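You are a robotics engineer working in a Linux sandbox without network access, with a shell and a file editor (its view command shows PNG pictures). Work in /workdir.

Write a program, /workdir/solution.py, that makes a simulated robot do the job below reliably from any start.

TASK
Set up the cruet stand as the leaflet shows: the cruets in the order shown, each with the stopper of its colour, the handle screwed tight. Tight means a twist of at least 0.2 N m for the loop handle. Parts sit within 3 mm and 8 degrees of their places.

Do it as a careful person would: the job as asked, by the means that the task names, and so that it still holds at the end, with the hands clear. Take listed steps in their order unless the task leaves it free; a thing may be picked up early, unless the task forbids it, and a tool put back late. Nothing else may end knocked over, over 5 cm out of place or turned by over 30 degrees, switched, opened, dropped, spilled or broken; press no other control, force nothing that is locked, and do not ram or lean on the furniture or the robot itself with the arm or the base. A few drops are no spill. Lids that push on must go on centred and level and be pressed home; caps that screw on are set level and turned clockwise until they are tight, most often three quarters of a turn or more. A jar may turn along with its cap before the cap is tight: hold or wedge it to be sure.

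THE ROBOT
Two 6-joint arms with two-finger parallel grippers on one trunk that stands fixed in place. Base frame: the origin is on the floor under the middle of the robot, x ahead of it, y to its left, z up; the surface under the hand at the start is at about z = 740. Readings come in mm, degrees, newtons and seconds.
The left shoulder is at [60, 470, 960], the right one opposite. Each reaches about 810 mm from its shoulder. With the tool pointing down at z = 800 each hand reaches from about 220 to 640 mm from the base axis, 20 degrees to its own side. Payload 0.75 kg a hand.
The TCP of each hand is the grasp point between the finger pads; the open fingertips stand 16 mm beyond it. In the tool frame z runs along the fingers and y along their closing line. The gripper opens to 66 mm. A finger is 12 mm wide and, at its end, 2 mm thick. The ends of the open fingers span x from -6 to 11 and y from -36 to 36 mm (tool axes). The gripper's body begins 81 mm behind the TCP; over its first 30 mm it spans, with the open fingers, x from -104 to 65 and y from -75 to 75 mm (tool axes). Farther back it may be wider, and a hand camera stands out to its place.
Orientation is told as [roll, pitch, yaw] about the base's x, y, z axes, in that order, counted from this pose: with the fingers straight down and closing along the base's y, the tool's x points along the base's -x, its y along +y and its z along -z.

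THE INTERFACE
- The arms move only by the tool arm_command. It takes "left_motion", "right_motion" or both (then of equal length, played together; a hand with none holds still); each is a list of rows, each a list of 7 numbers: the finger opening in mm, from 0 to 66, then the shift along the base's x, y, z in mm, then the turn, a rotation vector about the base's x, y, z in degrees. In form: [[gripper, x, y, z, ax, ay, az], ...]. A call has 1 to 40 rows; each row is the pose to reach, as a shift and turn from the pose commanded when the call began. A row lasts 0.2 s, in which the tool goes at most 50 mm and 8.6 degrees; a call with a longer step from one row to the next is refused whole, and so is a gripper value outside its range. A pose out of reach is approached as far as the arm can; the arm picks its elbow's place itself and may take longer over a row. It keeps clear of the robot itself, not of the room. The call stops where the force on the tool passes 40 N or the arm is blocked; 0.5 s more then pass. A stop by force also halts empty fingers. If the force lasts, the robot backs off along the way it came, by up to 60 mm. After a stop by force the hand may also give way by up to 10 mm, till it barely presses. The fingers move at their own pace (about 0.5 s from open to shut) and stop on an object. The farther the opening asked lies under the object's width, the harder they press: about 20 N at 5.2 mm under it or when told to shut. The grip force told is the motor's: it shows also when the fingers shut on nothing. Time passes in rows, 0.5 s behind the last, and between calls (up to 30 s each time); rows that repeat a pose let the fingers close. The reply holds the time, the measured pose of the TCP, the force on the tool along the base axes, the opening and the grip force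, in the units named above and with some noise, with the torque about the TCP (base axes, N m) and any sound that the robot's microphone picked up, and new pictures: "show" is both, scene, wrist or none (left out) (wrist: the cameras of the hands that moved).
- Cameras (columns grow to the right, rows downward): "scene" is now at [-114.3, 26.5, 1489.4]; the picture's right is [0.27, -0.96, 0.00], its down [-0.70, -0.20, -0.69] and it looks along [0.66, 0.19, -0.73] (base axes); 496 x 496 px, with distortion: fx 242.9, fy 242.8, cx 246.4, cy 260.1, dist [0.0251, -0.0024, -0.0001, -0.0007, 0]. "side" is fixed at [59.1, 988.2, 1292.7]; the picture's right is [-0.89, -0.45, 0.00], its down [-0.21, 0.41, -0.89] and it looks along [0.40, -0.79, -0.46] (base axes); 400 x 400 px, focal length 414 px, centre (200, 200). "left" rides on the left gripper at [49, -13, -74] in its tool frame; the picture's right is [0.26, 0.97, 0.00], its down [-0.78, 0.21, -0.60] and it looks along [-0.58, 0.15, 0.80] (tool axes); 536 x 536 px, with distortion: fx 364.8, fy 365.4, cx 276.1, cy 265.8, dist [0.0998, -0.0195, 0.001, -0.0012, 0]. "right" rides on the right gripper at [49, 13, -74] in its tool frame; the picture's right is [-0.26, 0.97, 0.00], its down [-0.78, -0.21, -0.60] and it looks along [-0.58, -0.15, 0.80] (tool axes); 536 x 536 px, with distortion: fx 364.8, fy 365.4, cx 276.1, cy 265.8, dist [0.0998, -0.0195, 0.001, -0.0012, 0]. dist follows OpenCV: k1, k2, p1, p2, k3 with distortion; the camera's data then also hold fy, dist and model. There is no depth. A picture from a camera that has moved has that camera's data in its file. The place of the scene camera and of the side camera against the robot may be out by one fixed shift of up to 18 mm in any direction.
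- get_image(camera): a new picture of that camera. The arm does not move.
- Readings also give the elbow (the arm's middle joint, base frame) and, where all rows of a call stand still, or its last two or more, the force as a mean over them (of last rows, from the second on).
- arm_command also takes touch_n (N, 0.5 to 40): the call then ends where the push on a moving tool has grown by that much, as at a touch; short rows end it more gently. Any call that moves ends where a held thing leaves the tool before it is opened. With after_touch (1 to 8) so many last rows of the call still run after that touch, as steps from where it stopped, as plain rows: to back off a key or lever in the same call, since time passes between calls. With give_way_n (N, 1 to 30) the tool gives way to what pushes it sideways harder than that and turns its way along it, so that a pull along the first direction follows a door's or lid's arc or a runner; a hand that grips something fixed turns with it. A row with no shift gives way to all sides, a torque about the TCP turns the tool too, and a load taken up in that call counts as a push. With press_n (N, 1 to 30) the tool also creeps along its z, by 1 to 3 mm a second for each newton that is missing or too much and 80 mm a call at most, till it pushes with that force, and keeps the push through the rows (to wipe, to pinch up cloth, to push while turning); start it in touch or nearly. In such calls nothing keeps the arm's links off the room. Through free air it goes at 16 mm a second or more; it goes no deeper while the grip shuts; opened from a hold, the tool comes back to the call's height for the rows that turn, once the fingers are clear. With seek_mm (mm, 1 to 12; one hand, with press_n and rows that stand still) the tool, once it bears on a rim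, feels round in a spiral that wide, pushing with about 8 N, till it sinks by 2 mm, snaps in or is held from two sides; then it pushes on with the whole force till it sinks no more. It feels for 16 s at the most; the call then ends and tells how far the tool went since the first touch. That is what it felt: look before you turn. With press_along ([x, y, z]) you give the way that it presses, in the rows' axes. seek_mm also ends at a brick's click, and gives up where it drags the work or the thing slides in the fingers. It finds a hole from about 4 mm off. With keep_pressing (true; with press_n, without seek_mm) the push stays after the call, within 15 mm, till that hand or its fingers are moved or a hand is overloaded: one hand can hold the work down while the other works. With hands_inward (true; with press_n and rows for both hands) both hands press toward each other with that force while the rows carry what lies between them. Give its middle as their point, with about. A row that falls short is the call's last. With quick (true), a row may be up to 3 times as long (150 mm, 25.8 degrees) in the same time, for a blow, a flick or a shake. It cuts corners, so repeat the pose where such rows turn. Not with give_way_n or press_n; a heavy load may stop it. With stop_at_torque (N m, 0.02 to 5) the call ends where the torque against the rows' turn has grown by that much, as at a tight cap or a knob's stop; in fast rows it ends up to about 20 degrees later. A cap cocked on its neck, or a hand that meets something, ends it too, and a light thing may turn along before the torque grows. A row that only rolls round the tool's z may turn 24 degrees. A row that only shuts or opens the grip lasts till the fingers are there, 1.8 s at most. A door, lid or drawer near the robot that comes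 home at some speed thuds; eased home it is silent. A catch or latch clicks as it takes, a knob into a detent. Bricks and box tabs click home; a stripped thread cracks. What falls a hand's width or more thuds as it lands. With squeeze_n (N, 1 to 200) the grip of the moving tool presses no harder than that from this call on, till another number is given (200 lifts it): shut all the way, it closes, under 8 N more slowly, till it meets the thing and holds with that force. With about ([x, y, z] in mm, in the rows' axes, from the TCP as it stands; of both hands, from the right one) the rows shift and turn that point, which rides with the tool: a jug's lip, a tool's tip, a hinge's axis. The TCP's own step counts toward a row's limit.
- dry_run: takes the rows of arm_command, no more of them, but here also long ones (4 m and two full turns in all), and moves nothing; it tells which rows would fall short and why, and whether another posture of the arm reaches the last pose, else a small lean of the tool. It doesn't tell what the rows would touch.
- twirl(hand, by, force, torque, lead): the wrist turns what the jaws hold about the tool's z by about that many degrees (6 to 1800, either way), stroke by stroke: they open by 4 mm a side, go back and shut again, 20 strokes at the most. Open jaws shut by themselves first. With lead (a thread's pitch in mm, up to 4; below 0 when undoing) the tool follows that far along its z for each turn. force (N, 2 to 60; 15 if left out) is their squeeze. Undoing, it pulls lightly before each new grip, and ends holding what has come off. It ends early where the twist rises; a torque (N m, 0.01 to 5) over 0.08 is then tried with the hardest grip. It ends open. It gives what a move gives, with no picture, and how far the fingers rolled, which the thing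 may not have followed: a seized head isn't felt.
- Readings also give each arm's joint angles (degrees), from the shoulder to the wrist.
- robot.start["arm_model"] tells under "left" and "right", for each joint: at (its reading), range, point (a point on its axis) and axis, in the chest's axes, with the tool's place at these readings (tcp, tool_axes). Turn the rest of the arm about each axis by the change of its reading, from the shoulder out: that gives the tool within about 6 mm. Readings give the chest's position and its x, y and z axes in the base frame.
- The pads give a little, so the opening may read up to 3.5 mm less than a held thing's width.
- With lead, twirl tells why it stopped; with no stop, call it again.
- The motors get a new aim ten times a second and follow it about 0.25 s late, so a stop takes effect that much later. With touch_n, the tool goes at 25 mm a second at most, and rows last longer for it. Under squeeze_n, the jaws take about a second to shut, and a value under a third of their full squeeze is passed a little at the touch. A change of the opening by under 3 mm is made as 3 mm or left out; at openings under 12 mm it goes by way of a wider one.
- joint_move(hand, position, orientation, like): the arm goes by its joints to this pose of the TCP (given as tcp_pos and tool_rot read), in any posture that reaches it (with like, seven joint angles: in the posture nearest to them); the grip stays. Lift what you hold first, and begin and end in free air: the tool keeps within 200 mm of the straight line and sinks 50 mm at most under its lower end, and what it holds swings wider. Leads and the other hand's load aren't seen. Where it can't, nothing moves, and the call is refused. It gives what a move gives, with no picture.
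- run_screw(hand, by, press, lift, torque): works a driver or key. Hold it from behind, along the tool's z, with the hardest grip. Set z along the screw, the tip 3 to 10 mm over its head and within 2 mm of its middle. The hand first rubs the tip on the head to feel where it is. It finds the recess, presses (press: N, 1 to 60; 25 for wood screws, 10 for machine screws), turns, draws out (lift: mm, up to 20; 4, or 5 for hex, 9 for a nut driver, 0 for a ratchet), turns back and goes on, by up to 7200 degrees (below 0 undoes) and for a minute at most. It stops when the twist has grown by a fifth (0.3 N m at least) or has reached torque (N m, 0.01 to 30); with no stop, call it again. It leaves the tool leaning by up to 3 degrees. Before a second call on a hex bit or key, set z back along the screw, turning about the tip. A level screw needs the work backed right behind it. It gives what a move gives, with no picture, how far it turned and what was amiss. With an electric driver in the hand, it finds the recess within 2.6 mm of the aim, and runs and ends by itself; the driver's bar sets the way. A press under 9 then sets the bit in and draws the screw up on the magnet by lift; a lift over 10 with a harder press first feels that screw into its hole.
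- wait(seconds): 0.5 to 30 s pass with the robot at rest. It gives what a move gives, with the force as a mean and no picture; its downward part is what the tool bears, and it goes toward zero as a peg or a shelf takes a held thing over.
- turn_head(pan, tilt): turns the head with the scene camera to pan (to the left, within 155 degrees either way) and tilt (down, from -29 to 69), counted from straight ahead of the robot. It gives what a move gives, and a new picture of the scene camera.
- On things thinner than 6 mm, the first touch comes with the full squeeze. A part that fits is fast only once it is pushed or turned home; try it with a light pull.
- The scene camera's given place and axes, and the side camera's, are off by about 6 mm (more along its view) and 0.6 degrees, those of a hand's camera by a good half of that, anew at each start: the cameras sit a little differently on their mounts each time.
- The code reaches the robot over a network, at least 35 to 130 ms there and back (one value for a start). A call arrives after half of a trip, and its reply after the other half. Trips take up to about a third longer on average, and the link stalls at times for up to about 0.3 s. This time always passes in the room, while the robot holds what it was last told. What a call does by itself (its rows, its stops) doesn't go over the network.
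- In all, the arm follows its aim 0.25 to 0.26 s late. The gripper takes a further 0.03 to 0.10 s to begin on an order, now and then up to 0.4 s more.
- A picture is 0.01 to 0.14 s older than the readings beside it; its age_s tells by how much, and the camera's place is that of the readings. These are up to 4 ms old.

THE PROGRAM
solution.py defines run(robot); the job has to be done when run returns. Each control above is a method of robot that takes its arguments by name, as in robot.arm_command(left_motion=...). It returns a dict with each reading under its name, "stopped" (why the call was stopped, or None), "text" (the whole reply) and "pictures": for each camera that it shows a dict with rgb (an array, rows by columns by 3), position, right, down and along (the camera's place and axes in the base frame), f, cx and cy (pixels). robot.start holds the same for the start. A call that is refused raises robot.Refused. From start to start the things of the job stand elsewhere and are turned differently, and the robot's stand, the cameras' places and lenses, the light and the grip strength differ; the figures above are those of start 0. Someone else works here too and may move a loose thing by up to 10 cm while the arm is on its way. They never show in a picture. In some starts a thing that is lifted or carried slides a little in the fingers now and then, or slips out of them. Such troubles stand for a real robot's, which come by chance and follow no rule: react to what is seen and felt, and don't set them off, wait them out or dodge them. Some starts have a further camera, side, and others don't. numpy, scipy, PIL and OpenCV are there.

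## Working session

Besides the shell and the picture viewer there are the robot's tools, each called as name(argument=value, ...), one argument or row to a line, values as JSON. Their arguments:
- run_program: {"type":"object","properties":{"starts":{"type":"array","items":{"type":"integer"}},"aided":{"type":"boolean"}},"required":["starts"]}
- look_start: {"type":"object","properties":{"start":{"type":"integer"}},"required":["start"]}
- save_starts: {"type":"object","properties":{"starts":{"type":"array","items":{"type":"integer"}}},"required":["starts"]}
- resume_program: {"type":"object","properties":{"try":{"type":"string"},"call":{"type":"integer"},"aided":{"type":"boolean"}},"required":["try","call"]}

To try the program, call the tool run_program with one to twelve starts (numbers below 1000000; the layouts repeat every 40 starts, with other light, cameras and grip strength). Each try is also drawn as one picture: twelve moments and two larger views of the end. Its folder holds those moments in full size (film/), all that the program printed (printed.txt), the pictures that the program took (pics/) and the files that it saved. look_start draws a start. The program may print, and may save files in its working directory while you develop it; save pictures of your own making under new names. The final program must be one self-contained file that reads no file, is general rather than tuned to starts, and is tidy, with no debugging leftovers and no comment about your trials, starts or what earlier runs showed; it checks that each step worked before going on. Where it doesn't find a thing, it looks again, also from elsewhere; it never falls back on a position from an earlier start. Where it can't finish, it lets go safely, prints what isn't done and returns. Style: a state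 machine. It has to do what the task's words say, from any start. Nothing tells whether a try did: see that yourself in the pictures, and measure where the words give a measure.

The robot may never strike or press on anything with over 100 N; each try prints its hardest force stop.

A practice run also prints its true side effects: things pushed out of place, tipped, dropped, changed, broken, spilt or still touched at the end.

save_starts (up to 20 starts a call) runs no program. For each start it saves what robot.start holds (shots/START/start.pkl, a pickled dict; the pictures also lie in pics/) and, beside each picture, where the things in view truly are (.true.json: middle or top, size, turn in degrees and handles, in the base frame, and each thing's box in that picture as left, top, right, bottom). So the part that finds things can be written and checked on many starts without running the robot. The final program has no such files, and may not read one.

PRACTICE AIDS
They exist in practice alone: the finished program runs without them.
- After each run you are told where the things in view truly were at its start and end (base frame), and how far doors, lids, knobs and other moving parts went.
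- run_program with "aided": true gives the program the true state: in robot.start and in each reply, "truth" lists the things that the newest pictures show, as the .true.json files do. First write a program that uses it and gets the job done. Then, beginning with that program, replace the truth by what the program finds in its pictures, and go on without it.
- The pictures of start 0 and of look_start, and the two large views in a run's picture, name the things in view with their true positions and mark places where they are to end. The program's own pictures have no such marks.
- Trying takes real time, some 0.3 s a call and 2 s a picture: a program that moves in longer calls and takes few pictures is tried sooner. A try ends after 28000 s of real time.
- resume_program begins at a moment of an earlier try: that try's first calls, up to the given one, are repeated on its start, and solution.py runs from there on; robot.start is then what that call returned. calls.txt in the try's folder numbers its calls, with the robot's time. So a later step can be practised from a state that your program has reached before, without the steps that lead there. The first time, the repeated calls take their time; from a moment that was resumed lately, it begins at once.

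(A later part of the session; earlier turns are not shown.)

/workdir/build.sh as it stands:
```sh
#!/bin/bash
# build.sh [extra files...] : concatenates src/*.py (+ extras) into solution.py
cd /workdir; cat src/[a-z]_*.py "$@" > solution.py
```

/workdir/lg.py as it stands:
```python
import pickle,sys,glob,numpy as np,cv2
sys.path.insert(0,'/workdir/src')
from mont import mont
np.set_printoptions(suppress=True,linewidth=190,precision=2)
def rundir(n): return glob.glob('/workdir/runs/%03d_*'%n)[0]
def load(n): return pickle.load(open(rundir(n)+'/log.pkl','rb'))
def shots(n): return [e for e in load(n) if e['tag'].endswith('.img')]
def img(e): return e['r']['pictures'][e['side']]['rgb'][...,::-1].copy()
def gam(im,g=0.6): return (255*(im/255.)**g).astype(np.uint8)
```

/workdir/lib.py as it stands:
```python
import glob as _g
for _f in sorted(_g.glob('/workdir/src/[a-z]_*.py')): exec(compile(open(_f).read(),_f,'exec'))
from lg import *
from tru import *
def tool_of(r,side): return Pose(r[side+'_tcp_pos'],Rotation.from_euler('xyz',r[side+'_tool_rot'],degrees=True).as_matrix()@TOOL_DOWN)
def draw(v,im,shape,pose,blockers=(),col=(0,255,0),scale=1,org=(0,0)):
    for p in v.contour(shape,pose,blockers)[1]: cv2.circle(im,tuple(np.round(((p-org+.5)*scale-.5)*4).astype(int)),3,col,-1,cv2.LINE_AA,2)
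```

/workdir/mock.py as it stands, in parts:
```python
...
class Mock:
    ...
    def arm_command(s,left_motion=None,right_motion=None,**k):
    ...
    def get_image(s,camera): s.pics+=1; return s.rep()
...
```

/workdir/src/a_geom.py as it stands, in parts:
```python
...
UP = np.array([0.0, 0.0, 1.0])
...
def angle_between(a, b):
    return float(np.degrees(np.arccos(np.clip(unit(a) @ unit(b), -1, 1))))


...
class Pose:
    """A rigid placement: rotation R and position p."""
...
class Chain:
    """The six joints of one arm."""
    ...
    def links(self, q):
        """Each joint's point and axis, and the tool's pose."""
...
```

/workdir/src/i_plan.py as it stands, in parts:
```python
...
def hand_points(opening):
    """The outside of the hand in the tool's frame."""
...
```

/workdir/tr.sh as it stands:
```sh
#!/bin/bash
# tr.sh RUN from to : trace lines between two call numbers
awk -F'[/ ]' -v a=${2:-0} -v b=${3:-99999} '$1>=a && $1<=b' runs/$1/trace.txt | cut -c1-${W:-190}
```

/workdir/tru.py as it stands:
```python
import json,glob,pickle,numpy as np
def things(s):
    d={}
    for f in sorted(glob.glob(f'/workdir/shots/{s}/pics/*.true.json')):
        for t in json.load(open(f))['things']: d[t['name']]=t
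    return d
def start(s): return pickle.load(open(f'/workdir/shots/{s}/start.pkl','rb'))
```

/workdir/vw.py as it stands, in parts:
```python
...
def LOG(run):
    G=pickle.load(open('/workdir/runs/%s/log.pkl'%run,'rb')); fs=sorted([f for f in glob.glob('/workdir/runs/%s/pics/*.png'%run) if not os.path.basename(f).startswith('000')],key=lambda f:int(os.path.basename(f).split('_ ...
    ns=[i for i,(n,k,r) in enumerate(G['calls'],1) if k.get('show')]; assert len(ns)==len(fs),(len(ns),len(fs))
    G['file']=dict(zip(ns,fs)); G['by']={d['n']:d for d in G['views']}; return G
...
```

```bash
cd /workdir && cat > t32.py <<'E'
from lib import *
import re,collections
out=pickle.load(open('runs/028_start6/out.pkl','rb'))
print(sorted((round(o[3][5]),round(o[3][3]),round(o[3][4]),re.search(r'joint (\d)',o[4])[1]) for o in out if 'at its end' in o[4])[::4])
rows=[]
for s,p,R,q,t in out:
    if 'body' not in t and 'every row' not in t: continue
    m=1 if s=='left' else -1
    pts,_,T=Chain(s).links(q)
    H=T(hand_points(40))*[1,m,1]; k=H[:,0].argmin(); r=np.hypot(H[:,0],H[:,1])
    rows.append(('body' in t, H[k], r.min(), pts[3]*[1,m,1], float((re.findall(r'short by ([\d.]+) mm',t)or[0])[0]),hand_points(40)[k],p*[1,m,1]))
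rows.sort(key=lambda r:r[1][0])
for r in rows[:110]:
    print('BAD' if r[0] else 'ok ',r[1].round(),round(r[2]),'wrist',r[3].round(),r[4],r[5].round())
print([ (r[1].round(),r[6].round()) for r in rows[110:] if r[0]])
E
python3 t32.py
```

```text
[(-163, -37, 53, '6'), (-162, 21, 111, '6'), (-160, -1, 57, '6'), (-156, 2, 116, '6'), (-155, 13, 31, '6'), (-154, 16, 76, '6'), (-152, -16, 61, '6'), (-148, -15, 104, '6'), (-145, -29, 57, '6'), (-143, -3, 62, '6'), (-137, -6, 74, '6'), (-133, -42, 66, '6'), (-131, -50, 44, '6'), (-128, 13, 80, '6'), (-124, -23, 75, '6'), (-117, -62, 62, '6'), (-105, -58, 40, '6'), (-103, -52, 65, '6'), (-83, -88, 33, '6'), (-48, -159, 26, '4'), (134, 92, 42, '6')]
ok  [  -3.  150. 1033.] 84 wrist [  63.  136. 1051.] 0.0 [ -29.  -45. -245.]
ok  [ -1. -67. 949.] 12 wrist [ 64. -42. 953.] 0.0 [  45.  -29. -245.]
ok  [  20.   57. 1061.] 46 wrist [  89.   62. 1086.] 0.0 [  45.   45. -237.]
BAD [ 20. 146. 891.] 101 wrist [ 84. 144. 897.] 90.0 [ -12.   45. -245.]
ok  [  26.  129. 1086.] 97 wrist [  97.  131. 1103.] 0.0 [  45.   45. -237.]
BAD [ 28. -59. 913.] 41 wrist [ 93. -38. 929.] 39.0 [  45.  -29. -245.]
ok  [ 34.  64. 979.] 42 wrist [ 98.  38. 986.] 0.0 [  45.  -29. -245.]
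ok  [  38.  -27. 1048.] 47 wrist [ 107.  -40. 1056.] 0.0 [ -45.   29. -245.]
BAD [ 39. -30. 877.] 50 wrist [104. -49. 896.] 42.0 [  45.  -29. -245.]
BAD [ 47. 127. 956.] 110 wrist [116. 124. 946.] 27.0 [ -45.   29. -245.]
BAD [ 50.  62. 870.] 75 wrist [121.  64. 890.] 41.0 [  45.   45. -237.]
ok  [  54.  -50. 1004.] 71 wrist [ 120.  -71. 1014.] 0.0 [  45.  -45. -228.]
BAD [ 63. 232. 906.] 208 wrist [130. 240. 921.] 32.0 [ -37.   45. -237.]
ok  [  63.  -96. 1088.] 91 wrist [ 128.  -96. 1087.] 0.0 [ -45.  -12. -245.]
BAD [ 64. 127. 895.] 140 wrist [128. 153. 901.] 21.0 [ -29.  -45. -245.]
ok  [  66.   41. 1022.] 69 wrist [ 131.   20. 1035.] 0.0 [ -29.  -45. -245.]
ok  [ 71.  34. 999.] 78 wrist [ 139.   49. 1000.] 0.0 [  45.  -29. -245.]
ok  [  72.   64. 1046.] 78 wrist [ 136.   55. 1051.] 0.0 [  45.   12. -245.]
ok  [  73.   35. 1082.] 80 wrist [ 142.   27. 1070.] 0.0 [ -29.  -45. -245.]
BAD [ 74. -82. 997.] 94 wrist [138. -95. 974.] 13.0 [ -29.  -45. -245.]
ok  [  75.    4. 1113.] 75 wrist [ 144.  -11. 1109.] 0.0 [  45.  -29. -245.]
ok  [ 76.  64. 987.] 95 wrist [145.  63. 991.] 0.0 [ -37.   45. -237.]
BAD [ 77. 119. 898.] 88 wrist [146. 112. 891.] 48.0 [ -45.   29. -245.]
ok  [  78.  135. 1010.] 139 wrist [ 146.  142. 1026.] 0.0 [ -45.   29. -245.]
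ok  [  81.   -7. 1022.] 81 wrist [ 146.  -41. 1015.] 0.0 [  45.   45. -237.]
BAD [ 83. -58. 890.] 95 wrist [152. -59. 899.] 43.0 [ -45.   29. -245.]
ok  [ 85. 256. 900.] 225 wrist [148. 245. 913.] 0.0 [  12.  -45. -245.]
ok  [  86.  211. 1112.] 176 wrist [ 153.  189. 1093.] 0.0 [  45.   45. -237.]
ok  [  87.  232. 1065.] 208 wrist [ 152.  231. 1063.] 0.0 [ -45.  -12. -245.]
BAD [ 89. 153. 948.] 137 wrist [154. 134. 922.] 44.0 [  45.   45. -237.]
ok  [  89.  250. 1074.] 246 wrist [ 161.  265. 1068.] 0.0 [  45.   45. -237.]
ok  [  90.  199. 1080.] 201 wrist [ 159.  220. 1067.] 0.0 [  45.   45. -237.]
ok  [ 91.  98. 901.] 103 wrist [ 161.   48. 1003.] 0.0 [-113.  -30. -135.]
BAD [ 91. 229. 916.] 212 wrist [155. 228. 909.] 20.0 [  12.  -45. -245.]
BAD [ 94.  92. 930.] 120 wrist [162.  94. 920.] 48.0 [ -37.   45. -237.]
ok  [ 95. -26. 903.] 98 wrist [168. -31. 911.] 0.0 [  45.   45. -237.]
ok  [ 97.  76. 934.] 107 wrist [ 171.   99. 1043.] 0.0 [-113.   30. -135.]
ok  [100.  96. 946.] 122 wrist [169.  74. 957.] 0.0 [  45.   45. -237.]
ok  [ 102.  -24. 1139.] 104 wrist [ 168.  -44. 1134.] 0.0 [  45.  -45. -228.]
ok  [ 102.  -76. 1035.] 121 wrist [ 174.  -65. 1045.] 0.0 [  45.   45. -237.]
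ok  [ 102.  270. 1010.] 244 wrist [ 171.  263. 1020.] 0.0 [  29.   45. -245.]
ok  [ 102.  105. 1023.] 146 wrist [ 174.  183. 1104.] 0.0 [-113.   30. -135.]
ok  [ 103.  135. 1000.] 155 wrist [170. 137. 982.] 0.0 [ -29.  -45. -245.]
ok  [105.  56. 927.] 116 wrist [ 205.   28. 1011.] 0.0 [-113.   30. -135.]
ok  [106.  13. 989.] 106 wrist [ 189.   89. 1060.] 0.0 [-113.  -30. -135.]
BAD [ 106. -105.  986.] 122 wrist [167. -94. 965.] 32.0 [ -12.   45. -245.]
ok  [ 106.  131. 1002.] 152 wrist [ 199.  153. 1096.] 0.0 [-113.  -30. -135.]
ok  [ 108.  134. 1085.] 139 wrist [ 220.  117. 1157.] 0.0 [-113.  -30. -135.]
ok  [ 112.  140. 1063.] 159 wrist [ 184.  126. 1058.] 0.0 [  45.   45. -237.]
ok  [113.  66. 899.] 130 wrist [183.  65. 897.] 0.0 [  45.  -29. -245.]
ok  [ 114.  -81. 1108.] 136 wrist [ 182.  -69. 1100.] 0.0 [  45.  -45. -228.]
ok  [ 114.  -18. 1118.] 116 wrist [ 176.    4. 1092.] 0.0 [  45.  -29. -245.]
ok  [ 115.   80. 1057.] 134 wrist [ 183.   89. 1060.] 0.0 [ -37.   45. -237.]
ok  [115. 256. 973.] 233 wrist [ 227.  241. 1044.] 0.0 [-113.   30. -135.]
ok  [ 115.  144. 1146.] 141 wrist [ 175.  113. 1117.] 0.0 [  45.   45. -237.]
ok  [115. -30. 926.] 119 wrist [184. -40. 923.] 0.0 [  45.  -45. -228.]
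BAD [115. 146. 922.] 153 wrist [182. 124. 923.] 3.0 [  45.  -45. -228.]
ok  [ 115.   36. 1018.] 121 wrist [ 184.   29. 1029.] 0.0 [  45.  -29. -245.]
ok  [115. -42. 921.] 123 wrist [ 202.  -68. 1019.] 0.0 [-113.  -30. -135.]
BAD [116. -38. 989.] 122 wrist [184. -28. 977.] 16.0 [  45.  -45. -228.]
ok  [ 116.   -5. 1019.] 116 wrist [ 180.   -4. 1006.] 0.0 [  12.  -45. -245.]
ok  [ 117.  232. 1127.] 188 wrist [ 175.  199. 1109.] 0.0 [  29.   45. -245.]
ok  [117.  31. 936.] 121 wrist [ 220.   21. 1021.] 0.0 [-113.  -30. -135.]
BAD [117. 339. 905.] 274 wrist [216. 259. 945.] 11.0 [-113.   30. -135.]
ok  [117. -13. 937.] 118 wrist [ 213.   30. 1020.] 0.0 [-113.  -30. -135.]
ok  [122. -64. 980.] 138 wrist [190. -77. 970.] 0.0 [  45.  -45. -228.]
ok  [ 124.  227. 1137.] 194 wrist [ 195.  214. 1120.] 0.0 [  45.   45. -237.]
ok  [128. 172. 931.] 199 wrist [201. 166. 937.] 0.0 [  45.   45. -237.]
ok  [130.  60. 946.] 138 wrist [193.  65. 959.] 0.0 [ -12.   45. -245.]
ok  [ 130.   50. 1125.] 140 wrist [ 198.   23. 1124.] 0.0 [  45.   45. -237.]
ok  [ 130.  260. 1042.] 257 wrist [ 199.  265. 1042.] 0.0 [ -37.   45. -237.]
ok  [130. 230. 890.] 190 wrist [193. 194. 905.] 0.0 [  45.   45. -237.]
ok  [132. 191. 923.] 213 wrist [ 211.  194. 1009.] 0.0 [  78.  -35. -120.]
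BAD [133. 169. 902.] 178 wrist [207. 116. 981.] 6.0 [  27.  -78. -111.]
ok  [134. -16. 928.] 135 wrist [ 215.  -50. 1005.] 0.0 [  78.  -35. -120.]
ok  [ 135. -115.  923.] 141 wrist [203. -52. 992.] 0.0 [  78.  -35. -120.]
ok  [ 135.  -60. 1060.] 142 wrist [ 205.  -64. 1066.] 0.0 [  29.   45. -245.]
ok  [ 135.  122. 1002.] 163 wrist [202. 101. 999.] 0.0 [ -29.  -45. -245.]
BAD [136. 217. 841.] 174 wrist [201. 137. 927.] 32.0 [-113.  -30. -135.]
ok  [137.  66. 901.] 152 wrist [206.  69. 910.] 0.0 [  29.   45. -245.]
ok  [137. -35. 900.] 140 wrist [251.  30. 981.] 0.0 [-113.  -30.  -99.]
BAD [137.  37. 952.] 142 wrist [206.  42. 943.] 6.0 [ -45.   29. -245.]
ok  [ 138.  132. 1068.] 191 wrist [ 211.  142. 1062.] 0.0 [  45.   45. -237.]
ok  [ 138. -116. 1036.] 167 wrist [ 207. -102. 1038.] 0.0 [  45.  -29. -245.]
BAD [138. 221. 843.] 228 wrist [265. 267. 919.] 21.0 [-113.  -30.  -99.]
ok  [138.  97. 968.] 169 wrist [202. 120. 949.] 0.0 [ -29.  -45. -245.]
BAD [139. -29. 838.] 142 wrist [222. -35. 960.] 33.0 [ 27. -78. -78.]
ok  [139.  51. 975.] 146 wrist [201.  31. 951.] 0.0 [  45.  -29. -245.]
ok  [ 139.  212. 1103.] 251 wrist [ 210.  230. 1100.] 0.0 [  45.   45. -237.]
ok  [ 139.  146. 1150.] 156 wrist [ 204.  154. 1128.] 0.0 [ -37.   45. -237.]
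ok  [140. 322. 901.] 317 wrist [244. 297. 980.] 0.0 [-113.   30. -135.]
BAD [140.  -0. 884.] 140 wrist [228. -19. 960.] 8.0 [  78.   35. -120.]
ok  [ 141.  228. 1060.] 198 wrist [ 216.  213. 1154.] 0.0 [ -27.  -78. -111.]
ok  [ 142.   71. 1017.] 146 wrist [ 212.   78. 1110.] 0.0 [  78.   35. -120.]
ok  [ 142.  284. 1013.] 283 wrist [ 210.  278. 1027.] 0.0 [  45.  -45. -228.]
ok  [ 142.  183. 1040.] 216 wrist [ 211.  191. 1030.] 0.0 [ -45.   29. -245.]
ok  [ 142.  272. 1019.] 235 wrist [ 214.  212. 1095.] 0.0 [  27.  -78. -111.]
BAD [142. -15. 872.] 143 wrist [228. -43. 946.] 6.0 [  78.  -35. -120.]
ok  [143. -51. 939.] 151 wrist [ 204.  -78. 1040.] 0.0 [  27.   78. -111.]
ok  [ 143.  172. 1004.] 200 wrist [212. 149. 996.] 0.0 [  45.   45. -237.]
ok  [ 144.  189. 1059.] 194 wrist [ 207.  158. 1059.] 0.0 [  45.  -29. -245.]
ok  [144. 197. 884.] 217 wrist [230. 265. 983.] 0.0 [ 27. -78. -78.]
ok  [144. 319. 948.] 322 wrist [ 259.  285. 1046.] 0.0 [-113.  -30.  -99.]
ok  [145. 159. 928.] 212 wrist [ 216.  193. 1020.] 0.0 [  27.   78. -111.]
ok  [146. 198. 929.] 222 wrist [232. 265. 970.] 0.0 [  78.  -35. -120.]
ok  [147. 194. 892.] 207 wrist [ 216.  203. 1006.] 0.0 [-113.  -30. -135.]
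ok  [ 147.  -99. 1058.] 176 wrist [ 241.  -19. 1109.] 0.0 [-113.   30. -135.]
BAD [147. -46. 980.] 152 wrist [204. -68. 946.] 20.0 [  29.   45. -245.]
ok  [148.  46. 982.] 155 wrist [215.  31. 973.] 0.0 [ -45.   29. -245.]
ok  [ 148.  -50. 1031.] 156 wrist [ 233.  -23. 1107.] 0.0 [  78.  -35. -120.]
[(array([148., 159., 887.]), array([223., 151., 802.])), (array([148., -22., 881.]), array([224., -31., 796.])), (array([150., 131., 913.]), array([232., 140., 802.])), (array([150.,  82., 839.]), array([251.,  -9., 783.])), (array([156., 216., 827.]), array([277., 338., 779.])), (array([156., 280., 871.]), array([239., 275., 761.]))]
```

```bash
cd /workdir && cat > t32.py <<'E'
from lib import *
import re,collections
out=pickle.load(open('runs/028_start6/out.pkl','rb'))
rows=[]
for s,p,R,q,t in out:
    if 'body' not in t and 'every row' not in t: continue
    m=1 if s=='left' else -1
    pts,_,T=Chain(s).links(q)
    rows.append(('body' in t,T(hand_points(40))*[1,m,1],p*[1,m,1],q,pts[3]*[1,m,1]))
bad=np.array([r[0] for r in rows]); print(bad.sum(),len(bad))
for Z in (860,880,900,920,940,960,980):
    mx=np.array([r[1][r[1][:,2]<Z,0].min(initial=999) for r in rows])
    print(Z,[(X,int((bad&(mx>=X)).sum()),int((~bad&(mx<X)).sum())) for X in (140,150,160,170,180,190,200)])
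Z=900; mx=np.array([r[1][r[1][:,2]<Z,0].min(initial=999) for r in rows])
for r,m in zip(rows,mx):
    if r[0] and m>=160: print(m,r[2],r[3].round(),r[4])
E
python3 t32.py
```

```text
31 911
860 [(140, 13, 4), (150, 11, 7), (160, 5, 14), (170, 0, 26), (180, 0, 33), (190, 0, 54), (200, 0, 76)]
880 [(140, 11, 11), (150, 9, 16), (160, 0, 23), (170, 0, 41), (180, 0, 51), (190, 0, 70), (200, 0, 101)]
900 [(140, 10, 18), (150, 6, 26), (160, 0, 35), (170, 0, 57), (180, 0, 71), (190, 0, 94), (200, 0, 126)]
920 [(140, 10, 29), (150, 5, 34), (160, 0, 50), (170, 0, 70), (180, 0, 96), (190, 0, 125), (200, 0, 164)]
940 [(140, 9, 36), (150, 4, 48), (160, 0, 65), (170, 0, 92), (180, 0, 113), (190, 0, 146), (200, 0, 191)]
960 [(140, 9, 44), (150, 4, 56), (160, 0, 73), (170, 0, 105), (180, 0, 128), (190, 0, 174), (200, 0, 222)]
980 [(140, 9, 51), (150, 3, 62), (160, 0, 90), (170, 0, 122), (180, 0, 154), (190, 0, 202), (200, 0, 255)]
```

```bash
cd /workdir && cat t30.py; python3 t30.py 027_start7 027_start32 027_start1 027_start4 027_start5 027_start6 2>&1 | cut -c1-220
```

```text
from vw import *
for run in sys.argv[1:]:
    G=pickle.load(open('runs/%s/log.pkl'%run,'rb')); o=[]
    for d in G['views']:
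        if d['held']=='frame' and d['tag']=='insert':
            f,s=d['truth']['ring frame'],d['truth']['cruet stand']; F,S=Pose(*d['poses']['frame']),Pose(*d['poses']['stand']); T=Pose(*d['tool'])
            if F.p[2]<840: o.append('%d h%.0f dyaw %.0f/%.0f tilt %s/%.1f dxy %s/%s'%(d['n'],F.p[2]-781.5,wrap(f['yaw']-s['yaw'],90),wrap(heading(F.R[:,0])-heading(S.R[:,0]),90),f['tilt'],angle_between(F.axis,UP),np.subtract(f['centre'],s['centre'])[:2].round(1),(F.p-S.p)[:2].round(1)))
    print(run); [print('   ',' | '.join(o[i:i+2])) for i in range(0,len(o),2)]
027_start7
    96 h45 dyaw -1/0 tilt 0/0.1 dxy [0. 0.]/[-0.2  0.1] | 104 h17 dyaw -1/1 tilt 3/2.7 dxy [0. 0.]/[-0.6  0.3]
    113 h46 dyaw -1/1 tilt 0/0.4 dxy [0. 0.]/[0.1 0.9] | 127 h16 dyaw -1/1 tilt 2/2.1 dxy [ 0. -1.]/[-0.4  0.7]
    136 h45 dyaw -4/-0 tilt 0/0.1 dxy [0. 0.]/[-0.1  0.7] | 142 h17 dyaw -3/1 tilt 3/3.1 dxy [ 0. -1.]/[-0.1  0.7]
    151 h45 dyaw -4/0 tilt 0/0.1 dxy [0. 0.]/[-0.1  0.3] | 161 h16 dyaw -2/1 tilt 3/3.3 dxy [0. 0.]/[-0.1  0.8]
    195 h45 dyaw -1/0 tilt 0/0.3 dxy [ 0. -1.]/[0.2 0.5] | 205 h16 dyaw -1/0 tilt 2/2.1 dxy [0. 0.]/[-0.2  0.8]
    214 h45 dyaw 4/1 tilt 0/0.0 dxy [1. 0.]/[0.6 0.3] | 225 h0 dyaw 3/0 tilt 0/0.2 dxy [0. 0.]/[-0.2  0.5]
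027_start32
    147 h44 dyaw 2/0 tilt 0/0.6 dxy [1. 1.]/[0.3 1.7] | 158 h17 dyaw 2/-1 tilt 4/0.9 dxy [1. 0.]/[-0.1  0.2]
    167 h45 dyaw 5/0 tilt 0/0.0 dxy [-1. -1.]/[-1. -0.] | 180 h19 dyaw 6/1 tilt 3/2.9 dxy [ 0. -1.]/[-0.6  1.1]
    189 h44 dyaw 5/2 tilt 0/1.6 dxy [-1.  0.]/[-1.3  0.4] | 198 h19 dyaw 4/3 tilt 5/4.5 dxy [ 0. -1.]/[-0.3  0.5]
    207 h47 dyaw 0/-1 tilt 0/0.1 dxy [ 1. -1.]/[ 0.7 -1.1] | 217 h1 dyaw 1/-0 tilt 0/0.1 dxy [0. 0.]/[ 0.2 -0.3]
027_start1
    74 h44 dyaw -1/1 tilt 0/0.2 dxy [ 0. -1.]/[-0.7 -1.1] | 82 h0 dyaw -1/0 tilt 0/0.4 dxy [0. 0.]/[-0.   0.2]
027_start4
    70 h46 dyaw -1/-0 tilt 0/0.4 dxy [0. 0.]/[0.1 0.1] | 74 h0 dyaw -1/0 tilt 0/0.4 dxy [0. 0.]/[0.2 0.1]
027_start5
    126 h46 dyaw -1/2 tilt 2/1.6 dxy [0. 1.]/[0.1 0.9] | 135 h1 dyaw 0/3 tilt 0/0.2 dxy [0. 0.]/[0.3 0.1]
027_start6
    53 h46 dyaw 1/1 tilt 0/0.2 dxy [0. 0.]/[0.8 0.1] | 60 h0 dyaw 1/-0 tilt 0/0.3 dxy [0. 0.]/[ 0.4 -0. ]
```

```bash
cd /workdir && cat cl.py; python3 cl.py 027_start7 97 105 | cut -c1-200; python3 cl.py 027_start7 121 127| cut -c1-200;  python3 cl.py 027_start7 219 226| cut -c1-200; python3 cl.py 027_start32 152 158| cut -c1-200; W=200 ./tr.sh 027_start7 60 105
```

```text
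import pickle,sys,numpy as np
L=pickle.load(open('runs/%s/log.pkl'%sys.argv[1],'rb'))
a,b=int(sys.argv[2]),int(sys.argv[3])
for i,(n,k,r) in enumerate(L['calls'],1):
    if a<=i<=b:
        side='right' if 'right_motion' in k or k.get('hand')=='right' else 'left'
        rows=k.get(side+'_motion')
        print(i,n[:5],side[0],rows and (len(rows),np.round(rows[-1],1).tolist()),{x:y for x,y in k.items() if x not in('left_motion','right_motion','position','orientation','like','hand')},'t',r['clock'],r[side+'_tcp_pos'],'F',r[side+'_force'],'M',r[side+'_moment'],'w',r[side+'_gripper_width'],r[side+'_finger_force'],'q6',r[side+'_joint angles'][-1],(r['stopped'] or '')[:40], r.get('sound') or r.get('sounds') or '')
97 arm_c l (2, [0.0, 0.8, 0.1, -5.0, 0.2, 0.3, 0.0]) {} t 183.2 [555.6, 277.3, 843.2] F [1.4, 0.9, 2.3] M [0.07, 0.2, 0.05] w 23.0 33.4 q6 38.5  
98 arm_c l (2, [0.0, -0.2, 1.5, -0.7, 0.1, 0.1, 0.1]) {} t 184.2 [555.4, 278.6, 841.1] F [-4.1, 0.5, 0.1] M [-0.13, -0.16, 0.03] w 23.0 33.1 q6 38.4  
99 arm_c l (2, [0.0, -1.0, -2.9, 0.1, -0.0, -0.0, -0.3]) {} t 185.1 [555.0, 278.1, 840.7] F [-2.5, 0.6, 1.1] M [0.08, 0.02, -0.02] w 23.0 32.5 q6 38.2  
100 arm_c l (19, [0.0, 0.3, -0.9, -45.7, -0.0, -0.5, -0.2]) {'touch_n': 10} t 187.7 [555.8, 277.3, 821.0] F [-3.1, 1.6, 2.7] M [-0.01, -0.14, -0.01] w 23.0 33.2 q6 38.4 stopped in row 10 (left hand): 
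101 joint l None {} t 188.5 [555.7, 277.4, 821.1] F [-1.1, 0.5, 5.8] M [-0.03, -0.05, -0.02] w 23.0 32.9 q6 38.4  
102 arm_c l (11, [0.0, 0.2, -0.8, -23.1, 0.0, -0.7, 0.0]) {'touch_n': 12} t 190.0 [555.2, 278.0, 820.7] F [-4.0, 3.1, -3.0] M [-0.04, -0.26, 0.01] w 23.0 33.5 q6 38.8 stopped in row 5 (left hand): the
103 joint l None {} t 190.8 [555.2, 277.9, 820.4] F [0.1, -2.1, 2.8] M [0.09, 0.1, 0.07] w 23.0 33.3 q6 38.7  
104 arm_c l (1, [0.0, 4.5, -2.1, 13.2, -0.7, -1.5, 0.0]) {'show': 'wrist'} t 191.5 [555.3, 277.8, 820.1] F [1.4, -0.9, -1.7] M [0.08, 0.11, 0.05] w 23.0 32.8 q6 38.9  
105 joint l None {} t 192.4 [555.3, 277.9, 819.6] F [2.5, 0.0, 2.1] M [0.07, 0.12, 0.04] w 23.0 32.9 q6 38.9  
121 arm_c l (2, [0.0, 1.1, -1.6, 1.7, -0.1, -0.3, -0.1]) {} t 213.7 [549.9, 274.2, 843.6] F [1.1, 0.5, -5.4] M [-0.05, -0.16, 0.03] w 23.0 32.9 q6 -74.4  
122 arm_c l (2, [0.0, 2.0, -0.1, 2.0, -0.1, -0.4, 0.0]) {} t 214.7 [551.3, 273.6, 845.2] F [6.0, -1.4, -4.4] M [0.06, 0.17, -0.07] w 23.0 32.7 q6 -74.3  
123 arm_c l (21, [0.0, -5.2, 1.3, -76.4, 1.0, 2.9, -0.5]) {'touch_n': 10} t 218.2 [552.3, 273.4, 821.7] F [2.0, 0.7, 4.2] M [0.02, 0.01, 0.05] w 23.0 32.9 q6 -75.5 stopped in row 10 (left hand): the f
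124 joint l None {} t 219.1 [552.0, 273.5, 821.8] F [-0.8, 1.5, 5.5] M [0.0, 0.04, 0.05] w 23.0 33.1 q6 -75.5  
125 arm_c l (11, [0.0, 0.6, -0.6, -23.0, -0.2, -0.4, -0.3]) {'touch_n': 12} t 220.6 [551.6, 273.7, 821.0] F [-2.8, -0.1, -2.0] M [-0.11, -0.26, 0.09] w 23.0 33.0 q6 -75.5 stopped in row 5 (left hand):
126 joint l None {} t 221.4 [551.4, 273.8, 820.5] F [1.5, -1.0, 1.7] M [0.03, 0.11, -0.07] w 23.0 33.5 q6 -75.4  
127 arm_c l (1, [0.0, 4.5, -1.1, 13.0, -0.3, -1.5, 0.1]) {'show': 'wrist'} t 222.1 [551.6, 273.7, 819.8] F [-1.1, -1.0, -0.9] M [-0.1, 0.04, -0.01] w 23.0 33.0 q6 -75.4  
219 arm_c l (2, [0.0, -0.8, -2.6, 0.2, -0.0, -0.0, -0.3]) {} t 332.3 [547.6, 276.8, 840.9] F [-5.5, 0.9, 0.5] M [-0.03, 0.13, -0.05] w 23.0 32.8 q6 -80.8  
220 arm_c l (2, [0.0, -0.1, -0.7, 0.1, -0.0, -0.0, -0.1]) {} t 333.3 [547.1, 275.8, 841.0] F [-6.3, 1.8, -0.2] M [-0.07, 0.2, -0.06] w 23.0 33.0 q6 -80.8  
221 arm_c l (19, [0.0, -0.5, 2.5, -47.6, 0.0, -0.3, -0.7]) {'touch_n': 10} t 335.1 [548.4, 275.3, 827.9] F [-0.2, 0.1, -4.0] M [-0.03, -0.18, 0.13] w 23.0 32.2 q6 -82.2 stopped in row 6 (left hand): t
222 joint l None {} t 335.9 [547.0, 276.4, 824.7] F [1.0, -1.0, 1.0] M [0.01, 0.2, -0.03] w 23.0 33.3 q6 -82.2  
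223 arm_c l (13, [0.0, 0.9, 1.6, -29.7, -0.4, -0.8, -0.5]) {'touch_n': 12} t 339.0 [547.3, 276.1, 803.3] F [-1.6, -0.6, 2.8] M [0.0, -0.27, 0.01] w 23.0 32.8 q6 -85.5 stopped in row 13 (left hand): th
224 joint l None {} t 339.8 [547.2, 276.1, 803.5] F [-0.3, -0.4, 6.2] M [0.0, 0.05, -0.11] w 23.0 32.7 q6 -85.4  
225 arm_c l (1, [0.0, 5.1, -1.0, 13.2, -0.2, -1.5, 0.1]) {'show': 'wrist'} t 340.5 [547.2, 276.1, 803.3] F [1.1, -0.3, 1.2] M [-0.07, -0.05, 0.03] w 23.0 33.4 q6 -85.4  
226 joint l None {} t 341.4 [547.2, 276.1, 803.5] F [0.0, -0.1, 6.0] M [0.01, 0.02, -0.03] w 23.0 33.2 q6 -85.4  
152 arm_c l (2, [0.0, -2.8, -0.6, -1.6, 0.2, 0.2, -0.2]) {} t 236.6 [443.9, 114.2, 848.4] F [1.2, 0.4, 0.8] M [-0.02, 0.0, 0.04] w 23.0 32.9 q6 -71.8  
153 arm_c l (2, [0.0, -1.9, -0.4, -1.1, 0.1, 0.2, -0.2]) {} t 237.6 [442.8, 113.8, 847.7] F [2.2, -1.1, 1.2] M [0.03, 0.2, -0.09] w 23.0 33.2 q6 -71.8  
154 arm_c l (19, [0.0, 2.5, 3.9, -46.7, -0.5, -0.3, 0.9]) {'touch_n': 10} t 240.1 [443.6, 114.8, 827.9] F [0.5, -0.8, 3.4] M [-0.02, 0.03, 0.03] w 23.0 32.9 q6 -73.7 stopped in row 10 (left hand): the
155 joint l None {} t 240.9 [443.5, 114.9, 827.7] F [-1.6, 1.4, 6.5] M [-0.03, -0.05, 0.04] w 23.0 33.3 q6 -73.7  
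156 arm_c l (11, [0.0, 1.3, 0.6, -23.8, -0.6, -0.9, 0.2]) {'touch_n': 12} t 242.3 [442.8, 114.5, 826.8] F [-3.0, 0.7, -3.6] M [-0.14, -0.17, 0.09] w 23.0 32.6 q6 -74.3 stopped in row 4 (left hand): th
157 joint l None {} t 243.1 [442.8, 114.7, 826.0] F [3.3, -3.0, 3.0] M [0.04, 0.13, -0.1] w 23.0 33.0 q6 -74.4  
158 arm_c l (1, [0.0, 3.9, -2.4, 11.9, -0.9, -1.3, 0.0]) {'show': 'wrist'} t 243.9 [442.8, 114.7, 826.0] F [-1.6, 0.7, -0.9] M [0.01, -0.18, 0.04] w 23.0 32.8 q6 -74.7  
69/32    find stand (1.03 [557.  269.5 740. ] False)
70/32 -- study_post 
75/34    post 4.44
80/36    post 3.94
80/36 == MOVE frame left 15 180 cost 4.06 from [442.5 411.1 750. ]  to None None T[436, 415] y168 t0 z740
87/39 -- grip T[436, 415] y168 t0 z740
87/39    grip frame [ 0.5  0.2 -0.5] [ 0.2 -0.1 -0.1]
90/40    held frame 0.58 0.52 [ 0.  -0.2 -0.1 -0.   0.2  0. ]
91/40 -- carry T[430, 415] y168 t1 z841
92/40 -- insert T[548, 277] y-85 t1 z881
94/41    held frame 0.60 0.52 [-0.1  0.  -0.   0.   0.1  0. ]
96/42    held frame 0.57 0.52 [ 0. -0. -0. -0.  0. -0.]
99/42    entry frame [-0.3  0.2 38. ]
103/42    down frame [-0.1  0.  17.6]
104/43    held frame 0.57 0.53 [-0.1 -0.   0.1  0.2  2.2  0.2]
104/43    in frame [-0.5  0.2 17.4] 2.74
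104/43 !! SETBACK the frame did not go home
104/43    after T[552, 274] y-85 t3 z796 None False stand T[552, 274] y-84 t0 z740 ([557.2 269.9 740.1] 4.36)
104/43 -- recover T[552, 274] y-85 t3 z796
```

```bash
cd /workdir && cat > exp9.py <<'E'

def run(robot):
    def tr(r):
        t={x['name']:x for x in r.get('truth',[])}; f=t.get('ring frame'); print(r['left_tcp_pos'],r['left_force'],r['left_gripper_width'],r.get('sound'),f and (f['centre'],f['tilt'],f['foot_top_z']))
    tr(robot.get_image(camera='left') if 0 else robot.arm_command(left_motion=[[0,0,0,0,0,0,0]],show='wrist'))
    tr(robot.arm_command(left_motion=[[32,0,0,0,0,0,0]]*3,show='wrist'))
    tr(robot.arm_command(left_motion=[[32,0,0,0,0,0,0]]*5,show='wrist'))
    r=robot.get_image(camera='left'); print(list(r),list(r['pictures']))
E
./build.sh exp9.py; head -3 runs/027_start7/calls.txt; sed -n 103,106p runs/027_start7/calls.txt | cut -c1-150
```

```text
1 0.8 s joint_move
2 1.7 s joint_move
3 4.7 s arm_command
103 190.8 s joint_move
104 191.5 s arm_command
105 192.4 s joint_move
106 193.6 s arm_command
```

resume_program(
  try="027_start7",
  call=104,
  aided=true,
)

```text
start 7: the program ran to its end; ended at 195 s after 4 calls; force stops 0; side effects: none; picture: runs/029_start7/film.png
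truly, at the start (base frame, mm): cruet stand middle [554.0, 195.0, 778.0], turned -81.0 degrees; ring frame middle [436.0, 415.0, 751.0], turned 168.0 degrees; pink cruet middle [309.0, 80.0, 785.0], turned -28.0 degrees; pink stopper middle [336.0, -110.0, 759.0], turned -45.0 degrees; green cruet middle [487.0, -131.0, 785.0], turned 29.0 degrees; green stopper middle [342.0, -265.0, 759.0], turned 78.0 degrees; yellow cruet middle [602.0, -68.0, 785.0], turned -53.0 degrees; yellow stopper middle [389.0, 135.0, 759.0], turned 83.0 degrees; blue cruet middle [519.0, -221.0, 785.0], turned -111.0 degrees; blue stopper middle [527.0, 35.0, 759.0], turned 89.0 degrees; loop handle middle [604.0, 34.0, 749.0], turned 11.0 degrees; drilled stopper block middle [395.0, -75.0, 752.0], turned -90.0 degrees; large tree tier middle [500.0, -390.0, 770.0], turned -79.0 degrees
truly, at the end (base frame, mm): cruet stand middle [552.0, 274.0, 778.0], turned -84.0 degrees; ring frame middle [552.0, 274.0, 793.0], turned -83.0 degrees; pink cruet middle [309.0, 80.0, 785.0], turned -28.0 degrees; pink stopper middle [336.0, -110.0, 759.0], turned -45.0 degrees; green cruet middle [487.0, -131.0, 785.0], turned 29.0 degrees; green stopper middle [342.0, -265.0, 759.0], turned 78.0 degrees; yellow cruet middle [602.0, -68.0, 785.0], turned -53.0 degrees; yellow stopper middle [389.0, 135.0, 759.0], turned 83.0 degrees; blue cruet middle [519.0, -221.0, 785.0], turned -111.0 degrees; blue stopper middle [527.0, 35.0, 759.0], turned 89.0 degrees; loop handle middle [604.0, 34.0, 749.0], turned 11.0 degrees; cruet leaflet middle [774.0, 379.0, 873.0], turned -90.0 degrees; medium tree tier middle [410.0, -550.0, 769.0], turned -79.0 degrees; large tree tier middle [500.0, -390.0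, 770.0], turned -79.0 degrees; pointed tree top middle [560.0, -550.0, 771.0], turned -79.0 degrees; drilled stopper block middle [395.0, -75.0, 752.0], turned -90.0 degrees
[555.2, 277.7, 820.2] [0.9, -1.1, -1.1] 23.0 None ([552.0, 274.0, 810.0], 3, [796.0, 825.0])
[555.3, 277.7, 820.2] [2.4, -1.7, 0.1] 32.0 None ([552.0, 274.0, 793.0], 0, [782.0, 804.0])
[555.3, 277.7, 820.3] [0.3, -0.3, 0.4] 32.0 None ([552.0, 274.0, 793.0], 0, [782.0, 804.0])
['stopped', 'text', 'taken', 'truth', 'pictures'] ['left']
```

resume_program(
  try="027_start32",
  call=180,
  aided=true,
)

```text
start 32: the program ran to its end; ended at 274 s after 4 calls; force stops 0; side effects: none; picture: runs/030_start32/film.png
truly, at the start (base frame, mm): cruet stand middle [493.0, 93.0, 778.0], turned 2.0 degrees; ring frame middle [583.0, 292.0, 751.0], turned -161.0 degrees; pink cruet middle [493.0, -118.0, 785.0], turned 97.0 degrees; pink stopper middle [361.0, -20.0, 751.0], turned 149.0 degrees; green cruet middle [459.0, -32.0, 785.0], turned -48.0 degrees; green stopper middle [545.0, -93.0, 759.0], turned 101.0 degrees; yellow cruet middle [391.0, -306.0, 785.0], turned 117.0 degrees; yellow stopper middle [615.0, -34.0, 759.0], turned -147.0 degrees; blue cruet middle [590.0, -217.0, 785.0], turned 5.0 degrees; blue stopper middle [447.0, 235.0, 759.0], turned 107.0 degrees; loop handle middle [416.0, 301.0, 749.0], turned -93.0 degrees; drilled stopper block middle [360.0, -143.0, 752.0], turned -95.0 degrees
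truly, at the end (base frame, mm): cruet stand middle [441.0, 117.0, 778.0], turned 3.0 degrees; ring frame middle [440.0, 117.0, 793.0], turned -177.0 degrees; pink cruet middle [493.0, -118.0, 785.0], turned 97.0 degrees; pink stopper middle [361.0, -20.0, 751.0], turned 149.0 degrees; green cruet middle [459.0, -32.0, 785.0], turned -48.0 degrees; green stopper middle [545.0, -93.0, 759.0], turned 101.0 degrees; yellow cruet middle [391.0, -306.0, 785.0], turned 117.0 degrees; yellow stopper middle [615.0, -34.0, 759.0], turned -147.0 degrees; blue cruet middle [590.0, -217.0, 785.0], turned 5.0 degrees; blue stopper middle [447.0, 235.0, 759.0], turned 107.0 degrees; loop handle middle [416.0, 301.0, 749.0], turned -93.0 degrees; large tree tier middle [500.0, -490.0, 770.0], turned -79.0 degrees; drilled stopper block middle [360.0, -143.0, 752.0], turned -95.0 degrees; medium tree tier middle [410.0, -650.0, 769.0], turned -79.0 degrees; cruet leaflet middle [774.0, 279.0, 873.0], turned -90.0 degrees; pointed tree top middle [560.0, -650.0, 771.0], turned -79.0 degrees
[442.4, 117.0, 827.4] [3.9, -0.2, 3.3] 22.7 None ([441.0, 116.0, 811.0], 3, [797.0, 825.0])
[442.3, 116.8, 827.5] [2.2, -0.3, 0.2] 31.9 None ([440.0, 117.0, 793.0], 0, [782.0, 804.0])
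[442.3, 116.8, 827.5] [0.8, -0.3, -0.1] 31.9 None ([440.0, 117.0, 793.0], 0, [782.0, 804.0])
['stopped', 'text', 'taken', 'truth', 'pictures'] ['left']
```

```bash
cd /workdir && ls runs | tr '\n' ' '; cat lib.py | head -30; cat > t33.py <<'E'
from vw import *
import time
TN={'stand':'cruet stand','frame':'ring frame','handle':'loop handle'}
def holds(G):
    cur=[]
    for d in G['views']:
        if cur and (d['held']!=cur[-1]['held'] or (d['tag']=='grip')): yield cur; cur=[]
        if d['held']: cur.append(d)
    if cur: yield cur
def true_tilt(d,name): return d['truth'][TN.get(name,name)]['tilt']
if __name__=='__main__':
  for run in sys.argv[1:]:
    G=LOG(run)
    for h in holds(G):
        name=h[0]['held']
        e=[(d['n'],round(angle_between(Pose(*d['poses'][name]).axis,UP)),true_tilt(d,name)) for d in h]
        if max(abs(a-b) for _,a,b in e)>2: print(run,name,e)
E
python3 t33.py 027_start{1,4,5,6,7,32} $(ls runs | grep -E '^02[012]_') 2>&1 | cut -c1-260
```

```text
003_start0 004_start1 005_start2 006_start7 007_start7 008_start12 009_start29 010_start29 011_start2 012_start2 013_start2 014_start2 014_start29 014_start5 015_start29 016_start29 017_start29 018_start29 019_start29 020_start1 020_start11 020_start15 020_start20 020_start26 020_start3 020_start32 020_start36 020_start4 020_start5 020_start6 020_start7 021_start0 022_start1 022_start4 022_start5 022_start6 023_start5 024_start5 025_start5 026_start5 027_start1 027_start32 027_start4 027_start5 027_start6 027_start7 028_start6 029_start7 030_start32 import glob as _g
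for _f in sorted(_g.glob('/workdir/src/[a-z]_*.py')): exec(compile(open(_f).read(),_f,'exec'))
from lg import *
from tru import *
def tool_of(r,side): return Pose(r[side+'_tcp_pos'],Rotation.from_euler('xyz',r[side+'_tool_rot'],degrees=True).as_matrix()@TOOL_DOWN)
def draw(v,im,shape,pose,blockers=(),col=(0,255,0),scale=1,org=(0,0)):
    for p in v.contour(shape,pose,blockers)[1]: cv2.circle(im,tuple(np.round(((p-org+.5)*scale-.5)*4).astype(int)),3,col,-1,cv2.LINE_AA,2)
027_start1 blue stopper [(388, 84, 89), (392, 84, 81)]
027_start5 yellow cruet [(216, 1, 1), (220, 1, 0), (222, 1, 1), (236, 6, 3)]
027_start5 pink cruet [(252, 1, 1), (256, 7, 2), (258, 1, 6), (273, 16, 3), (277, 17, 2), (280, 1, 14), (282, 0, 15), (293, 3, 12), (297, 3, 12), (300, 2, 9), (302, 1, 11), (318, 1, 9)]
027_start5 green stopper [(465, 90, 89), (470, 91, 90), (474, 93, 90), (478, 91, 91), (482, 92, 91), (485, 92, 92), (489, 92, 92), (492, 92, 92), (495, 93, 93), (499, 93, 93), (503, 94, 94), (507, 95, 95), (511, 95, 95), (515, 96, 96), (519, 97, 96), (523, 97,
027_start6 blue stopper [(312, 93, 89), (316, 74, 72)]
027_start32 frame [(141, 0, 0), (145, 0, 0), (147, 1, 0), (158, 1, 4), (162, 4, 4), (165, 1, 0), (167, 0, 0), (180, 3, 3), (184, 4, 3), (187, 0, 0), (189, 2, 0), (198, 4, 5), (202, 5, 5), (205, 0, 0), (207, 0, 0), (217, 0, 0)]
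Traceback (most recent call last):
  File "/workdir/t33.py", line 13, in <module>
    G=LOG(run)
  File "/workdir/vw.py", line 4, in LOG
    G=pickle.load(open('/workdir/runs/%s/log.pkl'%run,'rb')); fs=sorted([f for f in glob.glob('/workdir/runs/%s/pics/*.png'%run) if not os.path.basename(f).startswith('000')],key=lambda f:int(os.path.basename(f).split('_')[0]))
                  ~~~~^^^^^^^^^^^^^^^^^^^^^^^^^^^^^^^^^^^^^
FileNotFoundError: [Errno 2] No such file or directory: '/workdir/runs/020_start1/log.pkl'
```

```bash
cd /workdir && W=150 ./tr.sh 027_start5 200 325 | grep -v -E "^[0-9/]+ -- (carry|recover)"; python3 vw.py 027_start5 252 282 340
```

```text
201/50 -- withdraw T[580, -164] y-93 t0 z740
202/50 == MOVE yellow cruet right 48 345 cost 5.05 from [ 582.  -163.1  790. ]  to None None T[580, -164] y-93 t0 z740
213/53 -- grip T[580, -164] y-93 t0 z740
213/53    grip yellow cruet [ 0.1  0.2 -1.2] [ 0.1 -0.2  0.3]
216/54    held yellow cruet 0.63 0.67 [ 0.6  0.3  0.1  0.5 -0.8  0.1]
218/54 -- insert T[471, 80] y-47 t1 z850
220/55    held yellow cruet 0.48 0.68 [ 0.3  0.1  0.   0.4 -0.5  0. ]
222/56    held yellow cruet 0.49 0.67 [ 0.2  0.1 -0.2 -0.1  0.5 -0. ]
232/56    entry yellow cruet [ 0.7  0.1 38.7]
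235/56    down yellow cruet [1.6 1.9 1.4]
236/57    held yellow cruet 0.62 0.51 [-0.  -0.3 -0.7 -4.2  5.6  0.7]
236/57    in yellow cruet [-3.9 -1.9  0.5] 6.26
242/58    after T[470, 78] y-38 t0 z756 [469.4  78.  805.2] True stand T[429, 101] y17 t0 z740 ([429.2 101.2 740.1] 12.91)
242/58 == MOVE pink cruet right 40 330 cost 4.07 from [ 455.5 -205.7  789.9]  to None None T[454, -206] y93 t0 z740
249/61 -- grip T[454, -206] y93 t0 z740
249/61    grip pink cruet [-0.1  0.1  0.1] [ 0.   0.1 -0.2]
252/62    held pink cruet 0.52 0.67 [ 0.7 -0.4  0.3 -0.2  0.2 -0. ]
254/62 -- insert T[392, 128] y157 t2 z855
256/63    held pink cruet 0.36 0.75 [ 3.2  3.7  0.9  4.3 -6.4 -1.7]
258/64    held pink cruet 0.36 0.74 [ 0.7  0.3 -0.2 -0.3  0.9 -0. ]
270/64    entry pink cruet [ 0.4  0.5 40.3]
272/64    down pink cruet [-0.6 -2.7 -0.9]
273/65    held pink cruet 0.42 0.60 [ -2.   -2.7  -0.1 -10.   10.6  -1.4]
273/65    in pink cruet [-11.9 -12.8   0.9] 15.69
273/65 !! SETBACK the pink cruet did not go home
273/65    after T[389, 124] y159 t3 z755 None False stand T[429, 101] y17 t0 z740 ([429.  101.1 740.1] 13.72)
277/66    held pink cruet 0.38 0.66 [ 2.1  1.6 -1.4 -0.7  0.2  0.1]
278/66 -- insert T[390, 126] y144 t14 z856
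280/67    held pink cruet 0.41 0.65 [ 0.   0.2 -0.1  0.8  0.5  0. ]
282/68    held pink cruet 0.39 0.65 [-0.6 -0.4  0.1  0.1  0.  -0. ]
288/68    entry pink cruet [ 0.1  0.3 38.3]
292/68    down pink cruet [ 7.   9.3 29.1]
293/69    held pink cruet 0.45 0.67 [0.9 0.8 1.  0.5 0.1 0. ]
293/69    in pink cruet [ 8.1 10.8 30. ] 2.91
293/69 !! SETBACK the pink cruet did not go home
293/69    after T[394, 132] y146 t12 z784 None False stand T[429, 101] y17 t0 z740 ([428.1 101.5 740.1] 14.44)
297/70    held pink cruet 0.45 0.69 [ 3.   1.1 -0.2  1.   0.2  0.1]
298/70 -- insert T[383, 123] y146 t10 z858
300/71    held pink cruet 0.44 0.71 [-0.4 -0.3 -0.1 -1.1  0.7  0.1]
302/72    held pink cruet 0.47 0.69 [-0.8  0.1  0.  -0.6 -0.5 -0. ]
313/72    entry pink cruet [-0.9 -2.3 30.6]
317/72    down pink cruet [-1.2 -1.2 -0.5]
318/73    held pink cruet 0.46 0.60 [-1.8 -1.   0.2 -0.1  0.4 -0. ]
318/73    in pink cruet [-2.9 -2.2 -0.4] 0.93
324/74    after T[387, 124] y146 t6 z755 [384.8 122.4 805.2] True stand T[429, 101] y17 t0 z740 ([429.1 101.  740.1] 14.17)
324/74 == MOVE green cruet right 30 90 cost 2.35 from [ 418.2 -287.3  790. ]  to None None T[416, -287] y-116 t0 z740
```

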